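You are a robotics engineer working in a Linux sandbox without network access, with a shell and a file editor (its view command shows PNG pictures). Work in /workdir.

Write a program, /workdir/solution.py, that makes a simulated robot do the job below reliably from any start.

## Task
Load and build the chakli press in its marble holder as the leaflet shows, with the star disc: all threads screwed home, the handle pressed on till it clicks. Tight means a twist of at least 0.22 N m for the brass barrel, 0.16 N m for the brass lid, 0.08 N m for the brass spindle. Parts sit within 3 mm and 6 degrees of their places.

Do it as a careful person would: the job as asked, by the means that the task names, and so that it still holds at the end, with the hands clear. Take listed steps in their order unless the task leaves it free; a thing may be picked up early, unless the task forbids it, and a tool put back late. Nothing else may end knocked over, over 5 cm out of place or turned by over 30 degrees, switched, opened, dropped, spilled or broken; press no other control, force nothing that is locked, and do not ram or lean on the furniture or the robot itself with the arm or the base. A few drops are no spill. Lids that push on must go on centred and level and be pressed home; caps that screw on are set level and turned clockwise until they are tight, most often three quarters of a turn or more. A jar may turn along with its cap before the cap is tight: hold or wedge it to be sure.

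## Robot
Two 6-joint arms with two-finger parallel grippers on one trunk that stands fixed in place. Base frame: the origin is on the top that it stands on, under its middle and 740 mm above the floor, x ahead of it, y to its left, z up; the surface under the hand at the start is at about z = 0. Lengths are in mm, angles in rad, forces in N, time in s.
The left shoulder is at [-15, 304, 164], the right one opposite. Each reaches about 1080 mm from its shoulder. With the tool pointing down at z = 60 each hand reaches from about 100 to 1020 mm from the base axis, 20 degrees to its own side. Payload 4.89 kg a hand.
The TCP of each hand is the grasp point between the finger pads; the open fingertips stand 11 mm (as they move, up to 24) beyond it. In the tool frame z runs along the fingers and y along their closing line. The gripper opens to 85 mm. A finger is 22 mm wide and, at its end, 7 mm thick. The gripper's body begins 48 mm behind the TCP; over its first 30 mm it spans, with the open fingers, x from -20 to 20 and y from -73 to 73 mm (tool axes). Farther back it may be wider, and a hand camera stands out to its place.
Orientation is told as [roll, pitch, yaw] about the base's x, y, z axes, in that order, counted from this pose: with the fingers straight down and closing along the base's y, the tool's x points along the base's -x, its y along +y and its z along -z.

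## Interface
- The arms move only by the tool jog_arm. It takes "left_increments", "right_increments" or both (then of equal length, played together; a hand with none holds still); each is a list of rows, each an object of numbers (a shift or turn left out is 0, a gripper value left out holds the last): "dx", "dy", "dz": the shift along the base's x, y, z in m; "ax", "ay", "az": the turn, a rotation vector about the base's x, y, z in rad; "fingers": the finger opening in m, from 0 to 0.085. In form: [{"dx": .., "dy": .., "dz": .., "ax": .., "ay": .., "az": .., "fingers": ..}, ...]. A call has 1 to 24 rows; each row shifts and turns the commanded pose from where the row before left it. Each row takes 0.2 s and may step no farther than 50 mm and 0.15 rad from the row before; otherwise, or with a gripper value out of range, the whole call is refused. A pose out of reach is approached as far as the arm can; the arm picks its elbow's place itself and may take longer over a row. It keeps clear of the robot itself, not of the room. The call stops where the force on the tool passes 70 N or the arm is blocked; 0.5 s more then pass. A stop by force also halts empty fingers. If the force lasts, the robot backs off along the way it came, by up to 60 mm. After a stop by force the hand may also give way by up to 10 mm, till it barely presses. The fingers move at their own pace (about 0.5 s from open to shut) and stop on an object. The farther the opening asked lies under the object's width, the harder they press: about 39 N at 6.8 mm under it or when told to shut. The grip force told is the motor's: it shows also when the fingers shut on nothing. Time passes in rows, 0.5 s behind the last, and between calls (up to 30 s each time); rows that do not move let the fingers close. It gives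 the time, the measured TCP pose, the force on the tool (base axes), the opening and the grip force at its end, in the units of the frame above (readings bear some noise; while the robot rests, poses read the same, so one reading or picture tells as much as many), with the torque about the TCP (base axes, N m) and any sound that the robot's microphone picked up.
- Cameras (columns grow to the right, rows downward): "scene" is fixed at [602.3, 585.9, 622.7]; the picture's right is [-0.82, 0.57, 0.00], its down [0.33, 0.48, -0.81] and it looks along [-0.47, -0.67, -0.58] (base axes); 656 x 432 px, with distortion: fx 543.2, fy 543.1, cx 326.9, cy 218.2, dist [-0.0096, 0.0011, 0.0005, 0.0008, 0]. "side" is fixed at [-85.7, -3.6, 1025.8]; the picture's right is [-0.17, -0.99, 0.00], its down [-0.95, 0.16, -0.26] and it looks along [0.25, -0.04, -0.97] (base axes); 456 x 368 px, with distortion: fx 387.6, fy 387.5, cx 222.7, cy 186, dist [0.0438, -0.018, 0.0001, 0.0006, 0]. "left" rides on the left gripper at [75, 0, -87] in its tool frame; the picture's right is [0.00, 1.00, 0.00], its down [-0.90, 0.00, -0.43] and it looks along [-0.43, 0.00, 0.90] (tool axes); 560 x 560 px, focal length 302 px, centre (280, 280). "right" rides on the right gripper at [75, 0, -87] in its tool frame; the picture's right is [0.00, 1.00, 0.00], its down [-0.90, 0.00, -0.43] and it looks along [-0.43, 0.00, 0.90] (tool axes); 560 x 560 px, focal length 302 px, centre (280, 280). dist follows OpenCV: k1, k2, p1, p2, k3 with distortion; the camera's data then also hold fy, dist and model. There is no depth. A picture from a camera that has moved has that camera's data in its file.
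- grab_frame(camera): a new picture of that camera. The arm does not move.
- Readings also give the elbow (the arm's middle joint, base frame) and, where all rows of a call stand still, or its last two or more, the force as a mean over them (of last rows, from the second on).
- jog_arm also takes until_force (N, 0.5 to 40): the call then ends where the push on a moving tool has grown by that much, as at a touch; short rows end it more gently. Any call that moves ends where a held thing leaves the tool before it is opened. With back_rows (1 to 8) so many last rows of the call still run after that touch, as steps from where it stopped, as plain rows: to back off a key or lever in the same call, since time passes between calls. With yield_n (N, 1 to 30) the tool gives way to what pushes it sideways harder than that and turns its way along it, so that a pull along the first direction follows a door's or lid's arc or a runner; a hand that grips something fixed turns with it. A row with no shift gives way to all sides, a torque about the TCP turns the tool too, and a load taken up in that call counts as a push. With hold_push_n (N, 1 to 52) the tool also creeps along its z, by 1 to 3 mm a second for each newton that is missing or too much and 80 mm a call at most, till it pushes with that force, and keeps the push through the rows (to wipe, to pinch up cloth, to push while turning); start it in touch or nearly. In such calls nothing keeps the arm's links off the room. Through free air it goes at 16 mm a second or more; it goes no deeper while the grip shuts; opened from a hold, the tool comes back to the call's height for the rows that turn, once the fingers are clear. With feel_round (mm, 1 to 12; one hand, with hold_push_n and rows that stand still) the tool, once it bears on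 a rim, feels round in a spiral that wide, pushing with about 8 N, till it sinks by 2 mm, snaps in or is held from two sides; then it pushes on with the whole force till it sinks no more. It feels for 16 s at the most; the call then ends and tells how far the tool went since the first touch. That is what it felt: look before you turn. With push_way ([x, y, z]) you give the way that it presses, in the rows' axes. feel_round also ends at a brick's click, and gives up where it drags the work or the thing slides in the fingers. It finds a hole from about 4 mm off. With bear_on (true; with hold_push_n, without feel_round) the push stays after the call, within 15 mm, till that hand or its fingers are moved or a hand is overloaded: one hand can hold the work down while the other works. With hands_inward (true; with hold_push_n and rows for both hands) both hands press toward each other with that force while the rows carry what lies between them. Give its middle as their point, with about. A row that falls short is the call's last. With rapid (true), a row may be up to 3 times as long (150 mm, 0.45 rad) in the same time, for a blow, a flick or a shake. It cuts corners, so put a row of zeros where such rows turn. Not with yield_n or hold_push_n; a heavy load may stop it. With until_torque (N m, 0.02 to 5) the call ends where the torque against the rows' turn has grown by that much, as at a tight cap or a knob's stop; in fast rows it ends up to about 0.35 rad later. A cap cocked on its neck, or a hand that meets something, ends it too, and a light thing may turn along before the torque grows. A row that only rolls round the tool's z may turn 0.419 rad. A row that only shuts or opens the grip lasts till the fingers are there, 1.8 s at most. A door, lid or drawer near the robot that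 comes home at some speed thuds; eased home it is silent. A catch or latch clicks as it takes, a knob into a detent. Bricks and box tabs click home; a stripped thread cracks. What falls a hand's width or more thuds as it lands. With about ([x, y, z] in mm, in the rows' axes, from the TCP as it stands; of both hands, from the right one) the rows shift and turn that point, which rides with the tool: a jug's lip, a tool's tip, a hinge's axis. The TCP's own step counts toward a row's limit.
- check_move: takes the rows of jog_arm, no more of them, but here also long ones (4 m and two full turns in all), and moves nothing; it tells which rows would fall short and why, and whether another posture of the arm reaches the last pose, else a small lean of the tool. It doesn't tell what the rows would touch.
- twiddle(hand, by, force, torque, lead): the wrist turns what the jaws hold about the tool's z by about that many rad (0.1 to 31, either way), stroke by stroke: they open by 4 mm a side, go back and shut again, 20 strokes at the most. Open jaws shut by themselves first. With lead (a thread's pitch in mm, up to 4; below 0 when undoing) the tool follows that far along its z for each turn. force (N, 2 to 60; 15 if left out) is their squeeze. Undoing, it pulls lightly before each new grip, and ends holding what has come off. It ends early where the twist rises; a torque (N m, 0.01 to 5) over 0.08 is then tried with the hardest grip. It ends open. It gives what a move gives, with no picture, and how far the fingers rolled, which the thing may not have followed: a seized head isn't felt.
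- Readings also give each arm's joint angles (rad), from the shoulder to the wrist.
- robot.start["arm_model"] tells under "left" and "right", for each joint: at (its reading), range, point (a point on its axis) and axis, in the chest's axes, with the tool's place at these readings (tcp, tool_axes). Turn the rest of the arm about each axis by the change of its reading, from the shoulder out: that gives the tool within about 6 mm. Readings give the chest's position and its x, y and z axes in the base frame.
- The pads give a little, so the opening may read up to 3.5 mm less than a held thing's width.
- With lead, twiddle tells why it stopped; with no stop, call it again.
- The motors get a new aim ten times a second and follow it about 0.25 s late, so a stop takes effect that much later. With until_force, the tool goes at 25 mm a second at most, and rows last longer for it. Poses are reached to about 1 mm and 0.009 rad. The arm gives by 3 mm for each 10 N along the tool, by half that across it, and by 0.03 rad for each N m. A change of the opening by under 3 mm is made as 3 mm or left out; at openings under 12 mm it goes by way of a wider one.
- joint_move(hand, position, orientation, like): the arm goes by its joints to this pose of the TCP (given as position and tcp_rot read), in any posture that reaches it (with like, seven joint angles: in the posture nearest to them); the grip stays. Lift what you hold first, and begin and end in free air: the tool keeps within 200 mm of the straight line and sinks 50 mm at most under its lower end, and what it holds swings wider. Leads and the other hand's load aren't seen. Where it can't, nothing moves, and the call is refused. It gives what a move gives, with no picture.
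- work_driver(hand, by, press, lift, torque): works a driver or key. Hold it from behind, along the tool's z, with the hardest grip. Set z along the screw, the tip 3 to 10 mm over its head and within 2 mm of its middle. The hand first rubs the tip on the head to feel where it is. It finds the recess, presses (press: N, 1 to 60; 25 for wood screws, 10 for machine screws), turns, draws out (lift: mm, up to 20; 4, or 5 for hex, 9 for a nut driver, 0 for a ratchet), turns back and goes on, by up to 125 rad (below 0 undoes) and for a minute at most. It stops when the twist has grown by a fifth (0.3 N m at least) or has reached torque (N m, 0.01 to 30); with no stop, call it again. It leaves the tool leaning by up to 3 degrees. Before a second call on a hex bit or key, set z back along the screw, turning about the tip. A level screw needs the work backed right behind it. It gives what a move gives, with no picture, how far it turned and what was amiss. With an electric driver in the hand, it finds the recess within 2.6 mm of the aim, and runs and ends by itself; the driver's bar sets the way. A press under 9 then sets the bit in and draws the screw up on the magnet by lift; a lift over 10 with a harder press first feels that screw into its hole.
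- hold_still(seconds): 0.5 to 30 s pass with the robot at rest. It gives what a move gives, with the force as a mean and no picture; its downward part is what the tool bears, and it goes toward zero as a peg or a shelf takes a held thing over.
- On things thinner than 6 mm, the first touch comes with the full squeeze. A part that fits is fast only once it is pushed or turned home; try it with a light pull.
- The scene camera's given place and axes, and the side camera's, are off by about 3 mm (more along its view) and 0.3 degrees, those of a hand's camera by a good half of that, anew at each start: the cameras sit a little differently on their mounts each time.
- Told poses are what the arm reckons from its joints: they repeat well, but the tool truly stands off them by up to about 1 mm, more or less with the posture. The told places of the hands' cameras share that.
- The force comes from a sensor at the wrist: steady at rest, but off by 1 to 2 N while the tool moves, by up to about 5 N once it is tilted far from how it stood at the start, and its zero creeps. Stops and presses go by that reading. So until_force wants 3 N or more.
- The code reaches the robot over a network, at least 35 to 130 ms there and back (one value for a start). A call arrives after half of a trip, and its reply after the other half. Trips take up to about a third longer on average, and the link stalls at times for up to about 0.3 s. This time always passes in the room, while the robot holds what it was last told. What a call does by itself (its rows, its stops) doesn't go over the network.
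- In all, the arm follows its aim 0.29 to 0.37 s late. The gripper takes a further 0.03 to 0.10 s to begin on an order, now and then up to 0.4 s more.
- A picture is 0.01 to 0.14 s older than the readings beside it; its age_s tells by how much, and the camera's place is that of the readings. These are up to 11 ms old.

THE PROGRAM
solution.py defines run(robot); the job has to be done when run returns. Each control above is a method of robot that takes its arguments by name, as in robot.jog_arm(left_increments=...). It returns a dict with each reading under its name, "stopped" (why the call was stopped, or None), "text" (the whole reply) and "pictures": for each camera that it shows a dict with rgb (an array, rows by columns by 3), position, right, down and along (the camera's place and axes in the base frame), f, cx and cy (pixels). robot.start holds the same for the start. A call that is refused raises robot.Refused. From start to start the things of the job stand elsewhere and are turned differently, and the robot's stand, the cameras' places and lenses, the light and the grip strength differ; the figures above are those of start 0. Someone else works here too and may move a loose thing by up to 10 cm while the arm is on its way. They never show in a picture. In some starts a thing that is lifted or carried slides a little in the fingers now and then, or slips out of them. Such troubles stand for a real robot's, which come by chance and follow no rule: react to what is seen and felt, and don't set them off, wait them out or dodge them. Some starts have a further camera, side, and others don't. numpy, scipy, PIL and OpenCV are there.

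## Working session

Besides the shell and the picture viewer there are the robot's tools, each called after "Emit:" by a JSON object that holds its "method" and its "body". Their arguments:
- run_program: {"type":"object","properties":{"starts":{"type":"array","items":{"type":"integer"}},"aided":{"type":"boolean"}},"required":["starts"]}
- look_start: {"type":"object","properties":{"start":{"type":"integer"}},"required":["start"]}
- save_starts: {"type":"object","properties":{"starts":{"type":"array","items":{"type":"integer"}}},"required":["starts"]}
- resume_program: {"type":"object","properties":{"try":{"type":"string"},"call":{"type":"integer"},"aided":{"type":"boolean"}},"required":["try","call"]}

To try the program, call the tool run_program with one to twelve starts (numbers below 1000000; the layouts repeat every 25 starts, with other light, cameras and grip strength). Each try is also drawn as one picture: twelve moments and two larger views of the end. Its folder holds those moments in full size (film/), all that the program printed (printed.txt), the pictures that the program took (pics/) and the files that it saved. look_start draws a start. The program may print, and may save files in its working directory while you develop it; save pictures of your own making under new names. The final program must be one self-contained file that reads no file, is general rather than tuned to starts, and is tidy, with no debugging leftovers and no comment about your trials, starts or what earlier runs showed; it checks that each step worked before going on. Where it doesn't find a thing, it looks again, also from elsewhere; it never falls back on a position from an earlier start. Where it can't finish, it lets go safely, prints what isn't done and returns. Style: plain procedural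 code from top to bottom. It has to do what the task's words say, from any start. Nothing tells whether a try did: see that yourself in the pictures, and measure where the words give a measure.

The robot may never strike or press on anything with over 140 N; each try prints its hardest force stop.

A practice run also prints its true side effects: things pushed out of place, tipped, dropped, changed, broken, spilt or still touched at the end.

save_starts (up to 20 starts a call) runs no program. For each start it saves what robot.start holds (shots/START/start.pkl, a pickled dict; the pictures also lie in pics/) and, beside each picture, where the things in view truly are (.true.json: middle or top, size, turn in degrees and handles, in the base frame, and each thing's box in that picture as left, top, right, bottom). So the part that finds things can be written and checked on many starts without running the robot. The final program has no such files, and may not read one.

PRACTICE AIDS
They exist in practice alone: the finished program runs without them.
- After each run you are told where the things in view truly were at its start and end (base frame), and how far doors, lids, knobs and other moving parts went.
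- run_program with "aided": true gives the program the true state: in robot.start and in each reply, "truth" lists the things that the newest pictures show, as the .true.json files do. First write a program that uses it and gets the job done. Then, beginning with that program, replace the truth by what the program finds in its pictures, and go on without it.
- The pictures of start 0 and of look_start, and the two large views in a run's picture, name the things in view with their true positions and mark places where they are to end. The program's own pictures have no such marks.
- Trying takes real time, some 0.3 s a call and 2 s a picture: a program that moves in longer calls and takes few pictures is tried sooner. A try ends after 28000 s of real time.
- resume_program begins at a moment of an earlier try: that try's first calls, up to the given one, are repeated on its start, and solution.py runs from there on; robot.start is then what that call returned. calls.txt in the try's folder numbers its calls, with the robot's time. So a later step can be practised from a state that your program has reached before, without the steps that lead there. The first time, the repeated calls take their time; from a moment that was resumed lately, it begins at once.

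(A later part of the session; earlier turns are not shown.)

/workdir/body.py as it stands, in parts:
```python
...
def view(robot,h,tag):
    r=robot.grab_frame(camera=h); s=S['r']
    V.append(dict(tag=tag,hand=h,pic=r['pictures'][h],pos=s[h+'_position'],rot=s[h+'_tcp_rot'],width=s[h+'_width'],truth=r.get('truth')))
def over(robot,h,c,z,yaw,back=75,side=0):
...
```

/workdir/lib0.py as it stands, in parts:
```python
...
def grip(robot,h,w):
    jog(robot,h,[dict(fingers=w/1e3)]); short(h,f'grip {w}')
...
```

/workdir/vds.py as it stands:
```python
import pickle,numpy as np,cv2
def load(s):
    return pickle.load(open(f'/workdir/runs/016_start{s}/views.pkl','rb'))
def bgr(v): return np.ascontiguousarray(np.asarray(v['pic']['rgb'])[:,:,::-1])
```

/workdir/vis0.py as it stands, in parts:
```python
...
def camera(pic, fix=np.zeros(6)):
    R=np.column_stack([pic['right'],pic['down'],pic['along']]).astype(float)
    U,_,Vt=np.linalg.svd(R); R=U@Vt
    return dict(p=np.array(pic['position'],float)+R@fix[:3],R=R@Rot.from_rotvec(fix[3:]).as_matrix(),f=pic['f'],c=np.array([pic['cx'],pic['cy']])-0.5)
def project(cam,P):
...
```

View /workdir/v/a.png

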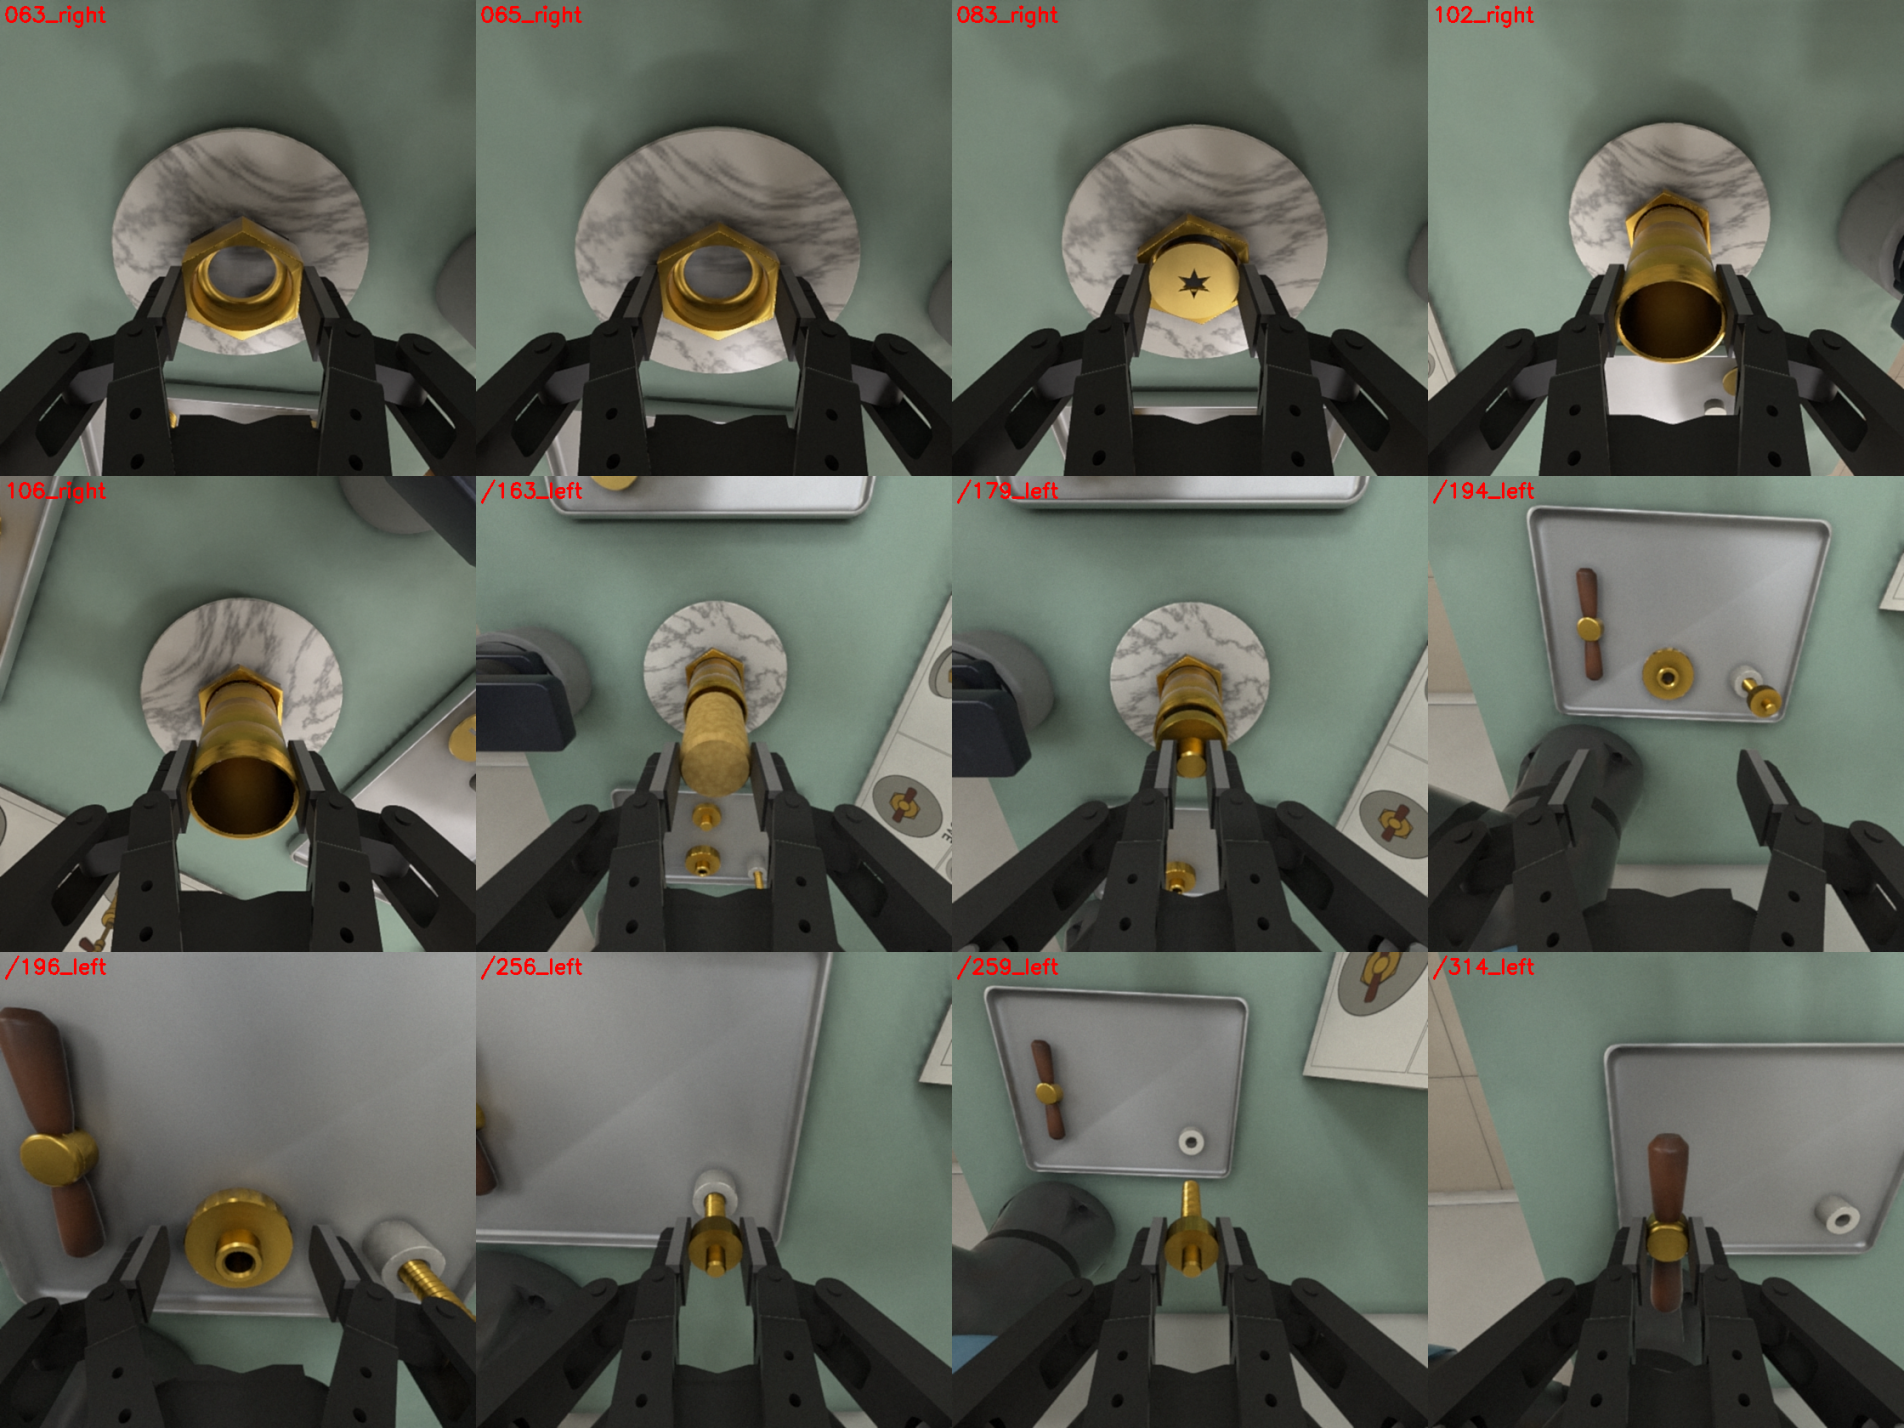

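```bash
mkdir -p /workdir/src && cd /workdir/src && cat > a_head.py <<'E'
"""Loads and builds the chakli press in its marble holder.

Each part is found with a hand camera by fitting its outline, taken from above, set in place under a force guard
and then checked by touch. Lengths are in mm, angles in rad, forces in N and twists in N m.
"""
import cv2
import numpy as np
from scipy.ndimage import gaussian_filter1d, map_coordinates
from scipy.optimize import least_squares
from scipy.spatial.transform import Rotation


def drum(*circles, corners=48):
    """Corners of a convex upright body, given by its circles as (radius, height)."""
    a = np.arange(corners) * 2 * np.pi / corners
    return np.vstack([np.column_stack([r * np.cos(a), r * np.sin(a), np.full(corners, z)]) for r, z in circles])


def handle_arm(way):
    """Corners of one wooden arm of the handle."""
    return drum((5.5, 10), (8.3, 46), (4, 50), corners=16)[:, [2, 0, 1]] * [way, 1, 1] + [0, 0, 9]


# shape: convex bodies, measured from the middle of the foot. crest: radius and height of the circle seen from above.
# foot: height where it waits. period: turn after which it looks the same. grip: height of the TCP over the foot.
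# gape, squeeze, width: finger openings before, asked for and in the grip.
# rim, seat, home: height of the foot where it would catch on an edge, where it is let down to, and where it ends.
PARTS = {
    "holder": dict(shape=[drum((70, 0), (70, 22), corners=120)], crest=(70, 22), foot=0),
    "ring": dict(shape=[drum((30.7, 0), (30.7, 18), corners=6)], crest=(29, 18), foot=4, period=np.pi / 3,
                 height=18, grip=30, gape=68, squeeze=0, width=54, rim=22, seat=14, home=14),
    "disc": dict(shape=[drum((22.2, 0), (22.2, 2))], crest=(22, 2), foot=14,
                 height=2, grip=18.5, gape=58, squeeze=41, width=44, rim=32, seat=36, home=17),
    "barrel": dict(shape=[drum((21.7, 0), (22.3, 85))], crest=(22.3, 85), foot=4,
                   height=85, grip=76, gape=62, squeeze=0, width=44.5, rim=32, seat=25, home=19,
                   pitch=2.0, tight=0.22, twist=0.33),
    "dough": dict(shape=[drum((18, 0), (19.3, 53), (17, 56))], crest=(19.3, 53), foot=4,
                  height=56, grip=64, gape=56, squeeze=35, width=37, rim=104, seat=63.5, home=19),
    "piston": dict(shape=[drum((19.2, 0), (19.2, 10)), drum((7.3, 10), (7.3, 24))], crest=(19.3, 10), foot=4,
                   height=24, grip=38, gape=36, squeeze=0, width=16, rim=104, seat=91, home=75),
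    "lid": dict(shape=[drum((25.8, 0), (25.8, 12)), drum((9.5, 12), (9.5, 24))], crest=(26, 12), foot=4,
                height=24, grip=23, gape=67, squeeze=0, width=53, rim=104, seat=100, home=94,
                pitch=2.0, tight=0.16, twist=0.25),
    "spindle": dict(shape=[drum((5.7, 0), (5.7, 59)), drum((12.3, 59), (12.3, 70.5)), drum((4, 70.5), (4, 82))],
                    crest=(12.5, 70.5), foot=4,
                    height=82, grip=76, gape=44, squeeze=0, width=25.5, rim=118, seat=114, home=104,
                    pitch=2.5, tight=0.08, twist=0.14),
    "handle": dict(shape=[drum((10.8, 0), (10.8, 18)), handle_arm(1), handle_arm(-1)], crest=(11, 18), foot=4,
                   period=np.pi, height=18, grip=28, gape=38, squeeze=0, width=22, rim=186, seat=175, home=174),
}
SIDE = {"right": 1, "left": -1}     # each hand works across, at the tray on this side of the holder
TOOL_DOWN = np.diag([-1.0, 1.0, -1.0])
LENS = np.array([75.0, 0.0, -87.0])
UP = np.array([0.0, 0.0, 1.0])

now = {}                            # the newest readings and what has been measured so far


E
cat > b_move.py <<'E'
# ---------------------------------------------------------------- moving

def about_z(angle):
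    return Rotation.from_rotvec(UP * angle).as_matrix()


def wrap(angle, period):
    return (angle + period / 2) % period - period / 2


def tcp(hand):
    return np.array(now["read"][hand + "_position"], float)


def tool_axes(hand):
    return Rotation.from_euler("xyz", now["read"][hand + "_tcp_rot"]).as_matrix() @ TOOL_DOWN


def wrist_yaw(hand):
    """The tool's yaw, counted on past a half turn as the wrist is wound."""
    joints = now["read"][hand + "_joint angles"]
    wound = SIDE[hand] * (joints[0] - joints[6])
    return wound + wrap(now["read"][hand + "_tcp_rot"][2] - wound, 2 * np.pi)


def opening(hand):
    return now["read"][hand + "_width"]


def push(hand):
    return now["read"][hand + "_ft_force"][2]


def twist(hand):
    return now["read"][hand + "_wrist_torque"][2]


def tip_length(width):
    """How far the fingertips stand beyond the TCP at this opening."""
    return np.interp(width, [0, 14, 26, 39, 44, 54, 70, 85], [24, 24.2, 23.7, 22.5, 21.8, 20.1, 15.8, 11])


def jog(robot, hand, rows, **options):
    """Plays any number of rows. Returns why they were stopped, or None."""
    for first in range(0, len(rows), 24):
        now["read"] = robot.jog_arm(**{hand + "_increments": rows[first:first + 24]}, **options)
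        if now["read"]["stopped"]:
            break
    return now["read"]["stopped"]


def set_fingers(robot, hand, width):
    jog(robot, hand, [{"fingers": min(width, 85) / 1000}])


def rows_to(hand, goal, yaw, lean=0.0, pace=45.0):
    """Rows that start and end softly. The lean is a turn about the line that the fingers close along."""
    shift, yaw_now = np.asarray(goal) - tcp(hand), wrist_yaw(hand)
    tilt_now = Rotation.from_matrix(about_z(-yaw_now) @ tool_axes(hand) @ TOOL_DOWN).as_rotvec()
    tilt = np.array([0, lean, 0]) - tilt_now
    angle = np.hypot(yaw - yaw_now, np.linalg.norm(tilt))
    count = int(np.pi / 2 * max(np.linalg.norm(shift) / pace, angle / 0.14)) + 1
    done = (1 - np.cos(np.linspace(0, np.pi, count + 1)))[:, None] / 2
    turned = Rotation.from_rotvec(UP * (yaw_now + done * (yaw - yaw_now))) * Rotation.from_rotvec(tilt_now + done * tilt)
    steps = np.hstack([np.diff(done, axis=0) * shift / 1000, (turned[1:] * turned[:-1].inv()).as_rotvec()])
    return [dict(zip(("dx", "dy", "dz", "ax", "ay", "az"), map(float, step))) for step in steps]


def move(robot, hand, goal, yaw, lean=0.0, within=2.5, pace=45.0):
    """Goes to a pose in free air. True once the hand is there."""
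    for _ in range(4):
        if jog(robot, hand, rows_to(hand, goal, yaw, lean, pace)):
            return False
        if np.linalg.norm(tcp(hand) - goal) < within:
            break
    return np.linalg.norm(tcp(hand) - goal) < 2.5 and abs(wrist_yaw(hand) - yaw) < 0.04


def rise(robot, hand, height):
    """Goes straight up to at least this height."""
    for _ in range(3):
        gap = height - tcp(hand)[2]
        if gap > 3:
            count = int(gap / 25) + 2
            jog(robot, hand, [{"dz": gap / count / 1000}] * count)


def travel(robot, hand, goal, yaw, lean=0.0):
    """Goes up first, then across, then down."""
    rise(robot, hand, goal[2])
    if tcp(hand)[2] > max(goal[2], safe_height()) + 5 and goal[2] < safe_height():
        move(robot, hand, [goal[0], goal[1], safe_height()], yaw, lean)
    return move(robot, hand, goal, yaw, lean)


def safe_height():
    """The height from which empty fingers clear everything on the table."""
    return max(now["top"], 90) + 45


def roll_to(robot, hand, yaw):
    turn = yaw - wrist_yaw(hand)
    count = int(abs(turn) / 0.4) + 1
    jog(robot, hand, [{"az": turn / count}] * count)


def sink(robot, hand, height, force=4.0, step=1.0):
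    """Goes straight down to this height. True if something is touched on the way."""
    free = push(hand)
    for _ in range(12):
        drop = min(tcp(hand)[2] - height, 24 * step)
        if drop < 0.5:
            break
        count = int(np.ceil(drop / step))
        if jog(robot, hand, [{"dz": -drop / count / 1000}] * count, until_force=force) or push(hand) - free > force:
            return True
    return False


def camera_over(spot, height, yaw):
    """The TCP's place that brings the hand camera straight over a spot."""
    return np.array([spot[0] + LENS[0] * np.cos(yaw), spot[1] + LENS[0] * np.sin(yaw), height])


def park(robot, hand):
    return move(robot, hand, [79, -137 * SIDE[hand], 660], 1.01 * SIDE[hand])


E
cat > c_see.py <<'E'
# ---------------------------------------------------------------- seeing

def camera(picture, fix):
    """A picture's camera, shifted and turned on its mount by the six numbers of fix."""
    axes = Rotation.from_matrix(np.column_stack([picture["right"], picture["down"], picture["along"]])).as_matrix()
    return dict(eye=np.array(picture["position"]) + axes @ fix[:3], axes=axes @ Rotation.from_rotvec(fix[3:]).as_matrix(),
                focal=picture["f"], middle=np.array([picture["cx"], picture["cy"]]) - 0.5)


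def look(robot, hand):
    """A picture of the hand camera, as three shades: warm (brass, dough, wood), pale (marble on green) and light."""
    picture = robot.grab_frame(camera=hand)["pictures"][hand]
    red, green, blue = cv2.split(cv2.GaussianBlur(np.asarray(picture["rgb"], np.float32), (0, 0), 0.6))
    return dict(camera(picture, now["fix"][hand]), picture=picture, tcp=tcp(hand), tool=tool_axes(hand),
                opening=opening(hand), warm=(red - blue) / (red + blue + 30), pale=(red - green) / (red + green + 30),
                light=np.log(red + green + blue + 30))


def project(view, points):
    seen = (points - view["eye"]) @ view["axes"]
    return seen[..., :2] / np.maximum(seen[..., 2:], 1) * view["focal"] + view["middle"]


def shade_at(view, shade, pixels):
    return map_coordinates(view[shade], [pixels[..., 1], pixels[..., 0]], order=1, mode="nearest")


def in_sight(view, points):
    """Which points lie in the picture and not behind the gripper."""
    pixels = project(view, points)
    x, y, z = np.moveaxis((points - view["tcp"]) @ view["tool"] - LENS, -1, 0)
    back = np.maximum(-x, 1e-6)
    enters = np.maximum((LENS[0] - 12) / back, (view["opening"] / 2 + 0.5) / np.maximum(abs(y), 1e-6))
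    leaves = np.minimum((LENS[0] + 20) / back, (tip_length(view["opening"]) + 1 - LENS[2]) / np.maximum(z, 1e-6))
    framed = (pixels > 4).all(-1) & (pixels < view["middle"] * [1.98, 1.74]).all(-1)
    return framed & (enters > np.minimum(leaves, 1))


def outline(view, shape, place, turn, cover=()):
    """Points of a shape that lie on its outline in a view, and the outward directions there in the picture."""
    bodies = [body @ turn.T + place for body in shape] + list(cover)
    sides, points, normals = [], [], []
    for body in bodies:
        pixels = project(view, body)
        order = cv2.convexHull(pixels.astype(np.float32), returnPoints=False)[:, 0]
        along = pixels[np.roll(order, -1)] - pixels[order]
        length = np.linalg.norm(along, axis=1) + 1e-9
        normal = along[:, ::-1] * [1, -1] / length[:, None]
        sides.append((normal, (normal * pixels[order]).sum(1)))
        passed = np.r_[0, np.cumsum(length)]
        marks = np.linspace(0, passed[-1], int(min(passed[-1] / 2, 400)) + 3)[1:-1]
        side = np.searchsorted(passed, marks) - 1
        share = ((marks - passed[side]) / length[side])[:, None]
        points.append(body[order][side] * (1 - share) + body[np.roll(order, -1)][side] * share)
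        normals.append(normal[side])
    owner = np.concatenate([np.full(len(some), k) for k, some in enumerate(points)])
    points, normals = np.vstack(points), np.vstack(normals)
    pixels = project(view, points)
    keep = (owner < len(shape)) & in_sight(view, points)
    for k, (normal, offset) in enumerate(sides):
        keep &= (owner == k) | ((pixels @ normal.T - offset).max(1) > 1.5)
    return points[keep], normals[keep]


def edges(view, name, place, turn, reach, cover=()):
    """For each outline point: the point, its direction, how many pixels out the picture's edge lies, and if one does."""
    points, normals = outline(view, PARTS[name]["shape"], place, turn, cover)
    shade, least = ("pale", 0.012) if name == "holder" else ("warm", 0.035)
    steps = np.arange(-reach - 2, reach + 2.1, 0.5)
    profile = shade_at(view, shade, project(view, points)[:, None] + steps[:, None] * normals[:, None])
    fall = -2 * gaussian_filter1d(profile, 1.5, axis=1, order=1, mode="nearest")
    row = np.arange(len(points))
    best = 2 + np.argmax((fall * np.exp(-0.5 * (steps / reach) ** 2))[:, 2:-2], axis=1)
    best += np.argmax([fall[row, best - 1], fall[row, best], fall[row, best + 1]], axis=0) - 1
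    before, peak, after = fall[row, best - 1], fall[row, best], fall[row, best + 1]
    out = steps[best] + 0.5 * np.clip(0.5 * (before - after) / np.minimum(before - 2 * peak + after, -1e-9), -1, 1)
    return points, normals, out, peak > least


def fit(view, name, place, turn, slack, frame=np.eye(3), cover=(), reaches=(7, 4, 2, 2)):
    """Shifts and turns a part along the axes of frame, as freely as the six numbers of slack allow, till its outline
    meets the picture's edges. Returns its place, its turn and the share of the outline that is met."""
    moved, slack = np.zeros(6), np.asarray(slack, float) + 1e-9
    for reach in reaches:
        points, normals, out, found = edges(view, name, place, turn, reach, cover)
        if found.sum() < 12:
            return place, turn, 0.0
        points, normals, out = points[found], normals[found], out[found]
        ways = [np.broadcast_to(axis, points.shape) for axis in frame.T]
        ways += [np.cross(axis, points - place) for axis in frame.T]
        pixels = project(view, points)
        slope = np.column_stack([((project(view, points + way / 1000) - pixels) * normals).sum(1) for way in ways]) * 1000
        step = np.zeros(6)
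        for _ in range(6):
            weight = 0.25 / (0.25 + ((out - slope @ step) * 2 / reach) ** 2)
            step = np.linalg.solve(slope.T * weight @ slope + np.diag(slack ** -2),
                                   slope.T * weight @ out - moved * slack ** -2)
        moved += step
        place, turn = place + frame @ step[:3], Rotation.from_rotvec(frame @ step[3:]).as_matrix() @ turn
    points, normals, out, found = edges(view, name, place, turn, 2, cover)
    return place, turn, (found & (abs(out) < 1.5)).sum() / max(len(out), 40)


def likely_places(view, name, foot, count):
    """The places in the work area where the view shows most of a circle like the part's crest."""
    radius, height = PARTS[name]["crest"]
    shade, least = ("pale", 0.035) if name == "holder" else ("warm", 0.12)
    x, y = np.meshgrid(np.arange(-140, 440, 2.0), np.arange(-460, 460, 2.0), indexing="ij")
    plane = np.dstack([x, y, np.full(x.shape, foot + height)])
    flat = np.where(in_sight(view, plane), shade_at(view, shade, project(view, plane)), np.nan)
    votes = np.zeros(x.shape)
    for angle in np.arange(40) * np.pi / 20:
        inner, outer = (np.roll(flat, np.rint(-r / 2 * np.array([np.cos(angle), np.sin(angle)])).astype(int), (0, 1))
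                        for r in (radius - 4, radius + 4.5))
        votes += inner - outer > least
    votes = cv2.GaussianBlur(votes, (0, 0), 1.0)
    places = []
    while len(places) < count and votes.max() > 10:
        best = np.unravel_index(np.argmax(votes), votes.shape)
        places.append(np.array([x[best], y[best], foot]))
        votes[np.hypot(x - x[best], y - y[best]) < 14] = 0
    return places


def has_star(view, place):
    """Whether the disc at this place has a wide hole in its middle and none farther out."""
    def metal(radii):
        return shade_at(view, "warm", project(view, drum(*[(r, 2) for r in radii], corners=72) + place))
    brass, outer = np.median(metal([18, 19])), metal(range(11, 18))
    return (metal([1, 2, 3]) < 0.7 * brass).mean() > 0.75 and np.percentile(outer, 1.5) > 0.75 * brass


def sightings(view, name):
    """Where a part may stand in a view, as (share of the outline met, place, turn), best first."""
    part, found = PARTS[name], []
    yaws = np.arange(0, part.get("period", 0.1), 0.4)
    for spot in likely_places(view, name, part["foot"], 6):
        for yaw in yaws:
            slack = [20, 20, 0.3, 0, 0, 1 if "period" in part else 0]
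            place, turn, share = fit(view, name, spot, about_z(yaw), slack)
            if share > 0.55 and (name != "disc" or has_star(view, place)):
                found.append((share, place, turn))
    return sorted(found, key=lambda sighting: -sighting[0])


def yaw_of(turn):
    return np.arctan2(turn[1, 0], turn[0, 0])


def socket_yaw(views, middle):
    """The direction of a corner of the holder's socket: there its six sides are lighter outside than inside."""
    yaws = np.radians(np.arange(0, 60, 0.25))
    facing = (yaws[:, None] + np.pi / 6 + np.arange(6) * np.pi / 3)[..., None]
    along = np.linspace(-14, 14, 29)
    contrast = np.zeros(len(yaws))
    for view in views:
        outer, inner = (shade_at(view, "light", project(view, np.stack(np.broadcast_arrays(
            middle[0] + r * np.cos(facing) - along * np.sin(facing),
            middle[1] + r * np.sin(facing) + along * np.cos(facing), 22.0), -1))) for r in (28.4, 26.9))
        contrast += np.clip(outer - inner, -0.3, 0.3).mean((1, 2))
    return yaws[np.argmax(gaussian_filter1d(contrast, 3, mode="wrap"))]


E
cd /workdir && cat > t4.py <<'E'
import pickle,time,sys
from vds import *
exec(open('src/a_head.py').read()+open('src/b_move.py').read()+open('src/c_see.py').read())
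np.set_printoptions(precision=2,suppress=True,linewidth=200)
FIX=pickle.load(open('fix.pkl','rb'))
class Fake:
    def grab_frame(s,camera): return {'pictures':{camera:s.v['pic']}}
def mk(v,fix):
    h=v['hand']; r=Fake(); r.v=v
    now['read']={h+'_position':v['pos'],h+'_tcp_rot':v['rot'],h+'_width':v['width']}
    now['fix']={h:fix}
    return look(r,h)
TN=dict(holder='marble holder',ring='brass ring',disc='star disc',barrel='brass barrel',dough='chilled dough log',piston='brass piston',lid='brass lid',spindle='brass spindle',handle='wooden handle')
if __name__=='__main__':
  for s in (3,6,10,21):
    V=load(s)
    TT={t['name']:t for v in V for t in v['truth']}
    for v in V:
        if v['tag']=='survey0': names=['holder']
        elif v['tag']=='survey': names=['ring','disc','barrel'] if v['hand']=='right' else ['dough','piston','lid','spindle','handle']
        else: continue
        view=mk(v,FIX[s,v['hand']])
        for n in names:
            t0=time.time(); S=sightings(view,n); T=TT[TN[n]]
            u=[]
            for sh,p,R in S:
                if all(np.linalg.norm(p-q[1])>10 for q in u): u.append((sh,p,R))
            print(s,n,'%.1fs'%(time.time()-t0),' | '.join(f"{sh:.2f} {p-np.r_[T['centre'][:2],T['foot_top_z'][0]]} {np.degrees(wrap(yaw_of(R)-np.radians(T['yaw']),PARTS[n].get('period',1e-9))):.1f}" for sh,p,R in u[:3]))
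            if n=='holder':
                cal=[mk(w,FIX[s,v['hand']]) for w in V if w['tag']=='cal' and w['hand']==v['hand']]
                print('   socket',[round(np.degrees(wrap(socket_yaw([c],u[0][1])-np.radians(T['yaw']),np.pi/3)),2) for c in cal],round(np.degrees(wrap(socket_yaw(cal,u[0][1])-np.radians(T['yaw']),np.pi/3)),2))
E
python3 t4.py
```

```text
3 holder 0.1s 0.99 [-1.06 -0.27  0.72] -0.0
   socket [np.float64(0.25), np.float64(0.0), np.float64(0.25), np.float64(-0.25), np.float64(0.0), np.float64(0.0)] 0.0
3 ring 0.1s 0.90 [-1.22 -0.67 -0.01] -0.3 | 0.69 [ -0.94 -88.38   0.04] -29.5
3 disc 0.1s 1.00 [-1.35 -0.8  -0.04] 0.0
3 barrel 0.1s 0.87 [-1.71 -0.67 -0.2 ] 0.0
3 holder 0.1s 1.00 [-0.24 -0.81  0.96] -0.0
   socket [np.float64(0.0), np.float64(-0.5), np.float64(0.0), np.float64(-0.5), np.float64(0.25), np.float64(0.0)] -0.25
3 dough 0.1s 1.00 [-1.44 -1.04 -0.01] -0.0
3 piston 0.1s 1.00 [-0.34 -0.89 -0.06] -0.0
3 lid 0.1s 0.94 [-0.59 -2.22 -0.09] -0.0
3 spindle 0.1s 0.70 [-0.4  -0.02 -0.03] -0.0
3 handle 0.4s 0.91 [-0.87 -1.48 -0.04] -0.2
6 holder 0.1s 1.00 [0.75 1.35 0.18] -0.0
   socket [np.float64(1.75), np.float64(0.0), np.float64(-0.25), np.float64(-0.25), np.float64(-0.25), np.float64(0.75)] 0.0
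6 ring 0.1s 0.98 [ 0.93  2.34 -0.06] -1.1 | 0.64 [  6.76 -81.29   0.04] 12.4
6 disc 0.1s 1.00 [-0.05  1.25  0.01] -0.0
6 barrel 0.1s 1.00 [ 0.64  0.7  -0.15] -0.0
6 holder 0.1s 1.00 [0.59 0.58 1.02] -0.0
   socket [np.float64(-0.25), np.float64(-0.75), np.float64(0.75), np.float64(0.25), np.float64(0.25), np.float64(0.25)] 0.25
6 dough 0.1s 1.00 [ 0.68  0.7  -0.12] -0.0
6 piston 0.1s 1.00 [ 0.08  0.75 -0.06] -0.0
6 lid 0.1s 0.99 [ 0.89 -0.49 -0.09] -0.0
6 spindle 0.1s 0.80 [ 0.12  1.34 -0.04] -0.0
6 handle 0.3s 1.00 [ 0.36 -0.09 -0.06] 0.4
10 holder 0.1s 1.00 [ 0.81 -0.4   0.58] 0.0
   socket [np.float64(-0.75), np.float64(-0.25), np.float64(-1.0), np.float64(-0.5), np.float64(-0.75), np.float64(-0.5)] -0.75
10 ring 0.1s 0.82 [ 1.38  0.14 -0.04] -0.4 | 0.73 [ 27.83 -85.84   0.02] 26.3
10 disc 0.1s 1.00 [0.67 0.02 0.04] -0.0
10 barrel 0.1s 0.83 [-0.55  0.01 -0.19] -0.0
10 holder 0.1s 1.00 [0.81 0.04 1.  ] 0.0
   socket [np.float64(-0.5), np.float64(-0.5), np.float64(-0.75), np.float64(-0.75), np.float64(-0.25), np.float64(-1.0)] -0.5
10 dough 0.1s 1.00 [ 0.19  0.31 -0.08] -0.0
10 piston 0.1s 1.00 [ 0.4  -0.22 -0.06] -0.0 | 0.56 [79.6   0.41  0.01] -0.0
10 lid 0.1s 0.94 [ 1.44 -0.61 -0.1 ] -0.0
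10 spindle 0.1s 0.64 [ 0.67  1.09 -0.03] -0.0
10 handle 0.3s 0.91 [ 0.61 -0.32 -0.04] 0.5
21 holder 0.1s 1.00 [-0.37 -0.29  0.71] 0.0
   socket [np.float64(-0.5), np.float64(0.25), np.float64(-1.25), np.float64(0.0), np.float64(-0.25), np.float64(-0.5)] -0.5
21 ring 0.1s 0.76 [ 0.95 -0.74 -0.07] 0.2 | 0.68 [ 12.74 -86.53   0.03] -8.0
21 disc 0.1s 1.00 [ 0.06 -0.45 -0.  ] 0.0
21 barrel 0.1s 0.89 [-1.58 -1.12 -0.2 ] 0.0
21 holder 0.1s 1.00 [-0.31 -0.03  0.26] 0.0
   socket [np.float64(-0.5), np.float64(-0.75), np.float64(0.0), np.float64(0.0), np.float64(0.5), np.float64(-0.25)] -0.25
21 dough 0.1s 1.00 [-0.84  0.24  0.06] -0.0
21 piston 0.1s 1.00 [-0.35  0.25  0.04] -0.0
21 lid 0.1s 0.97 [-0.75 -0.27 -0.08] -0.0
21 spindle 0.1s 0.81 [-0.45  0.63 -0.01] -0.0
21 handle 0.4s 0.96 [-0.36  0.04 -0.04] 0.0
```

```bash
cd /workdir && grep -h -n "check_move" runs/*/solution.py | head; head -c 1500 runs/003_start0/printed.txt; echo; grep -h -i -E "short|collid|itself|reach" runs/00[3-6]*/printed.txt | cut -c1-260 | sort | uniq | awk 'NR%25==1' | head -20
```

```text
34:    r=robot.check_move(**{h+'_increments':rows})
34:    t=robot.check_move(**{h+'_increments':rows})['text']
goto [474.5  -5.2 340. ] [0 0 0] left t 1.1 p [474.3, -5.6, 340.2] r [0.0, -0.002, 0.002] F [0.1, 0.5, -1.0] T [-0.07, 0.01, -0.02] w 85.1 g 0.1 stop None
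clock: 1.1
left_position: [474.3, -5.6, 340.2]
left_tcp_rot: [0.0, -0.002, 0.002]
left_ft_force: [0.1, 0.5, -1.0]
left_wrist_torque: [-0.07, 0.01, -0.02]
left_width: 85.1
left_grip_force: 0.1
left_joint angles: [0.571, 0.204, 0.0, 1.361, 1.567, 1.571, 0.572]
left_elbow: [128.9, 368.0, 579.9]
right_position: [389.8, -404.1, 271.6]
right_tcp_rot: [0.0, 0.0, 0.0]
right_ft_force: [-0.1, 0.0, -0.1]
right_wrist_torque: [0.0, -0.01, 0.0]
right_width: 85.1
right_grip_force: 0.0
right_joint angles: [-0.368, -0.461, 0.0, 2.112, 1.651, 1.571, -0.368]
right_elbow: [-113.9, -345.1, 545.0]
left joints allow a turn about the tool's z of: [3.491, -2.443]
chest position: [-0.1, -0.0, 164.0]
chest axes: [[1.0, 0.0, 0.0], [0.0, 1.0, 0.0], [0.0, 0.0, 1.0]] ['stopped', 'text', 'clock', 'left_position', 'left_tcp_rot', 'left_ft_force', 'left_wrist_torque', 'left_width', 'left_grip_force', 'left_joint angles', 'left_elbow', 'right_position', 'right_tcp_rot', 'right_ft_force', 'right_wrist_torque', 'right_width', 'right_grip_force', 'right_joint angles', 'right_elbow', "left joints allow a turn about the tool's z of", 'chest position', 'chest axes', 'truth', 'pictures'] []
goto [330 -20 330] [ 0.  -0.2  0. ] left t 2.5 p [329.8, -19.4, 330.2] r [0.002, -0.197, -0.005] F [-0.1, -0.5, 0.4] T [0.07, 0.01, 0.02] w 85.1 g 0.1 stop None
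taken ['stopped'
left (120, -275, 20) -0.8 left hand would fall short: row 2, 3 (row 2: the arm would meet the other arm; short by 84.0 mm and 0.0 rad; no clear posture reaches the last pose from here)
left (170, 183, 70) 0.8 every row is in reach
left (62, 230, 20) -1.57 left hand would fall short: row 3 (row 3: the arm would meet the robot's body; short by 134.0 mm and 0.0 rad; another posture of the arm reaches the last pose)
right (130, 227, 20) 1.57 right hand would fall short: row 2, 3 (row 2: the arm would meet the other arm; short by 27.0 mm and 0.0 rad; no clear posture reaches the last pose from here; it does with the tool turned by [0.367, 0.367, 0.0] rad about the base axe
right (50, -230, 20) -2.3 right hand would fall short: row 2, 3 (row 2: joint 6 at its end (1 is at the shoulder); short by 12.0 mm and 0.0 rad; no clear posture reaches the last pose from here; it does with the tool turned by [0.017, -0.262, 0.0] rad about th
```

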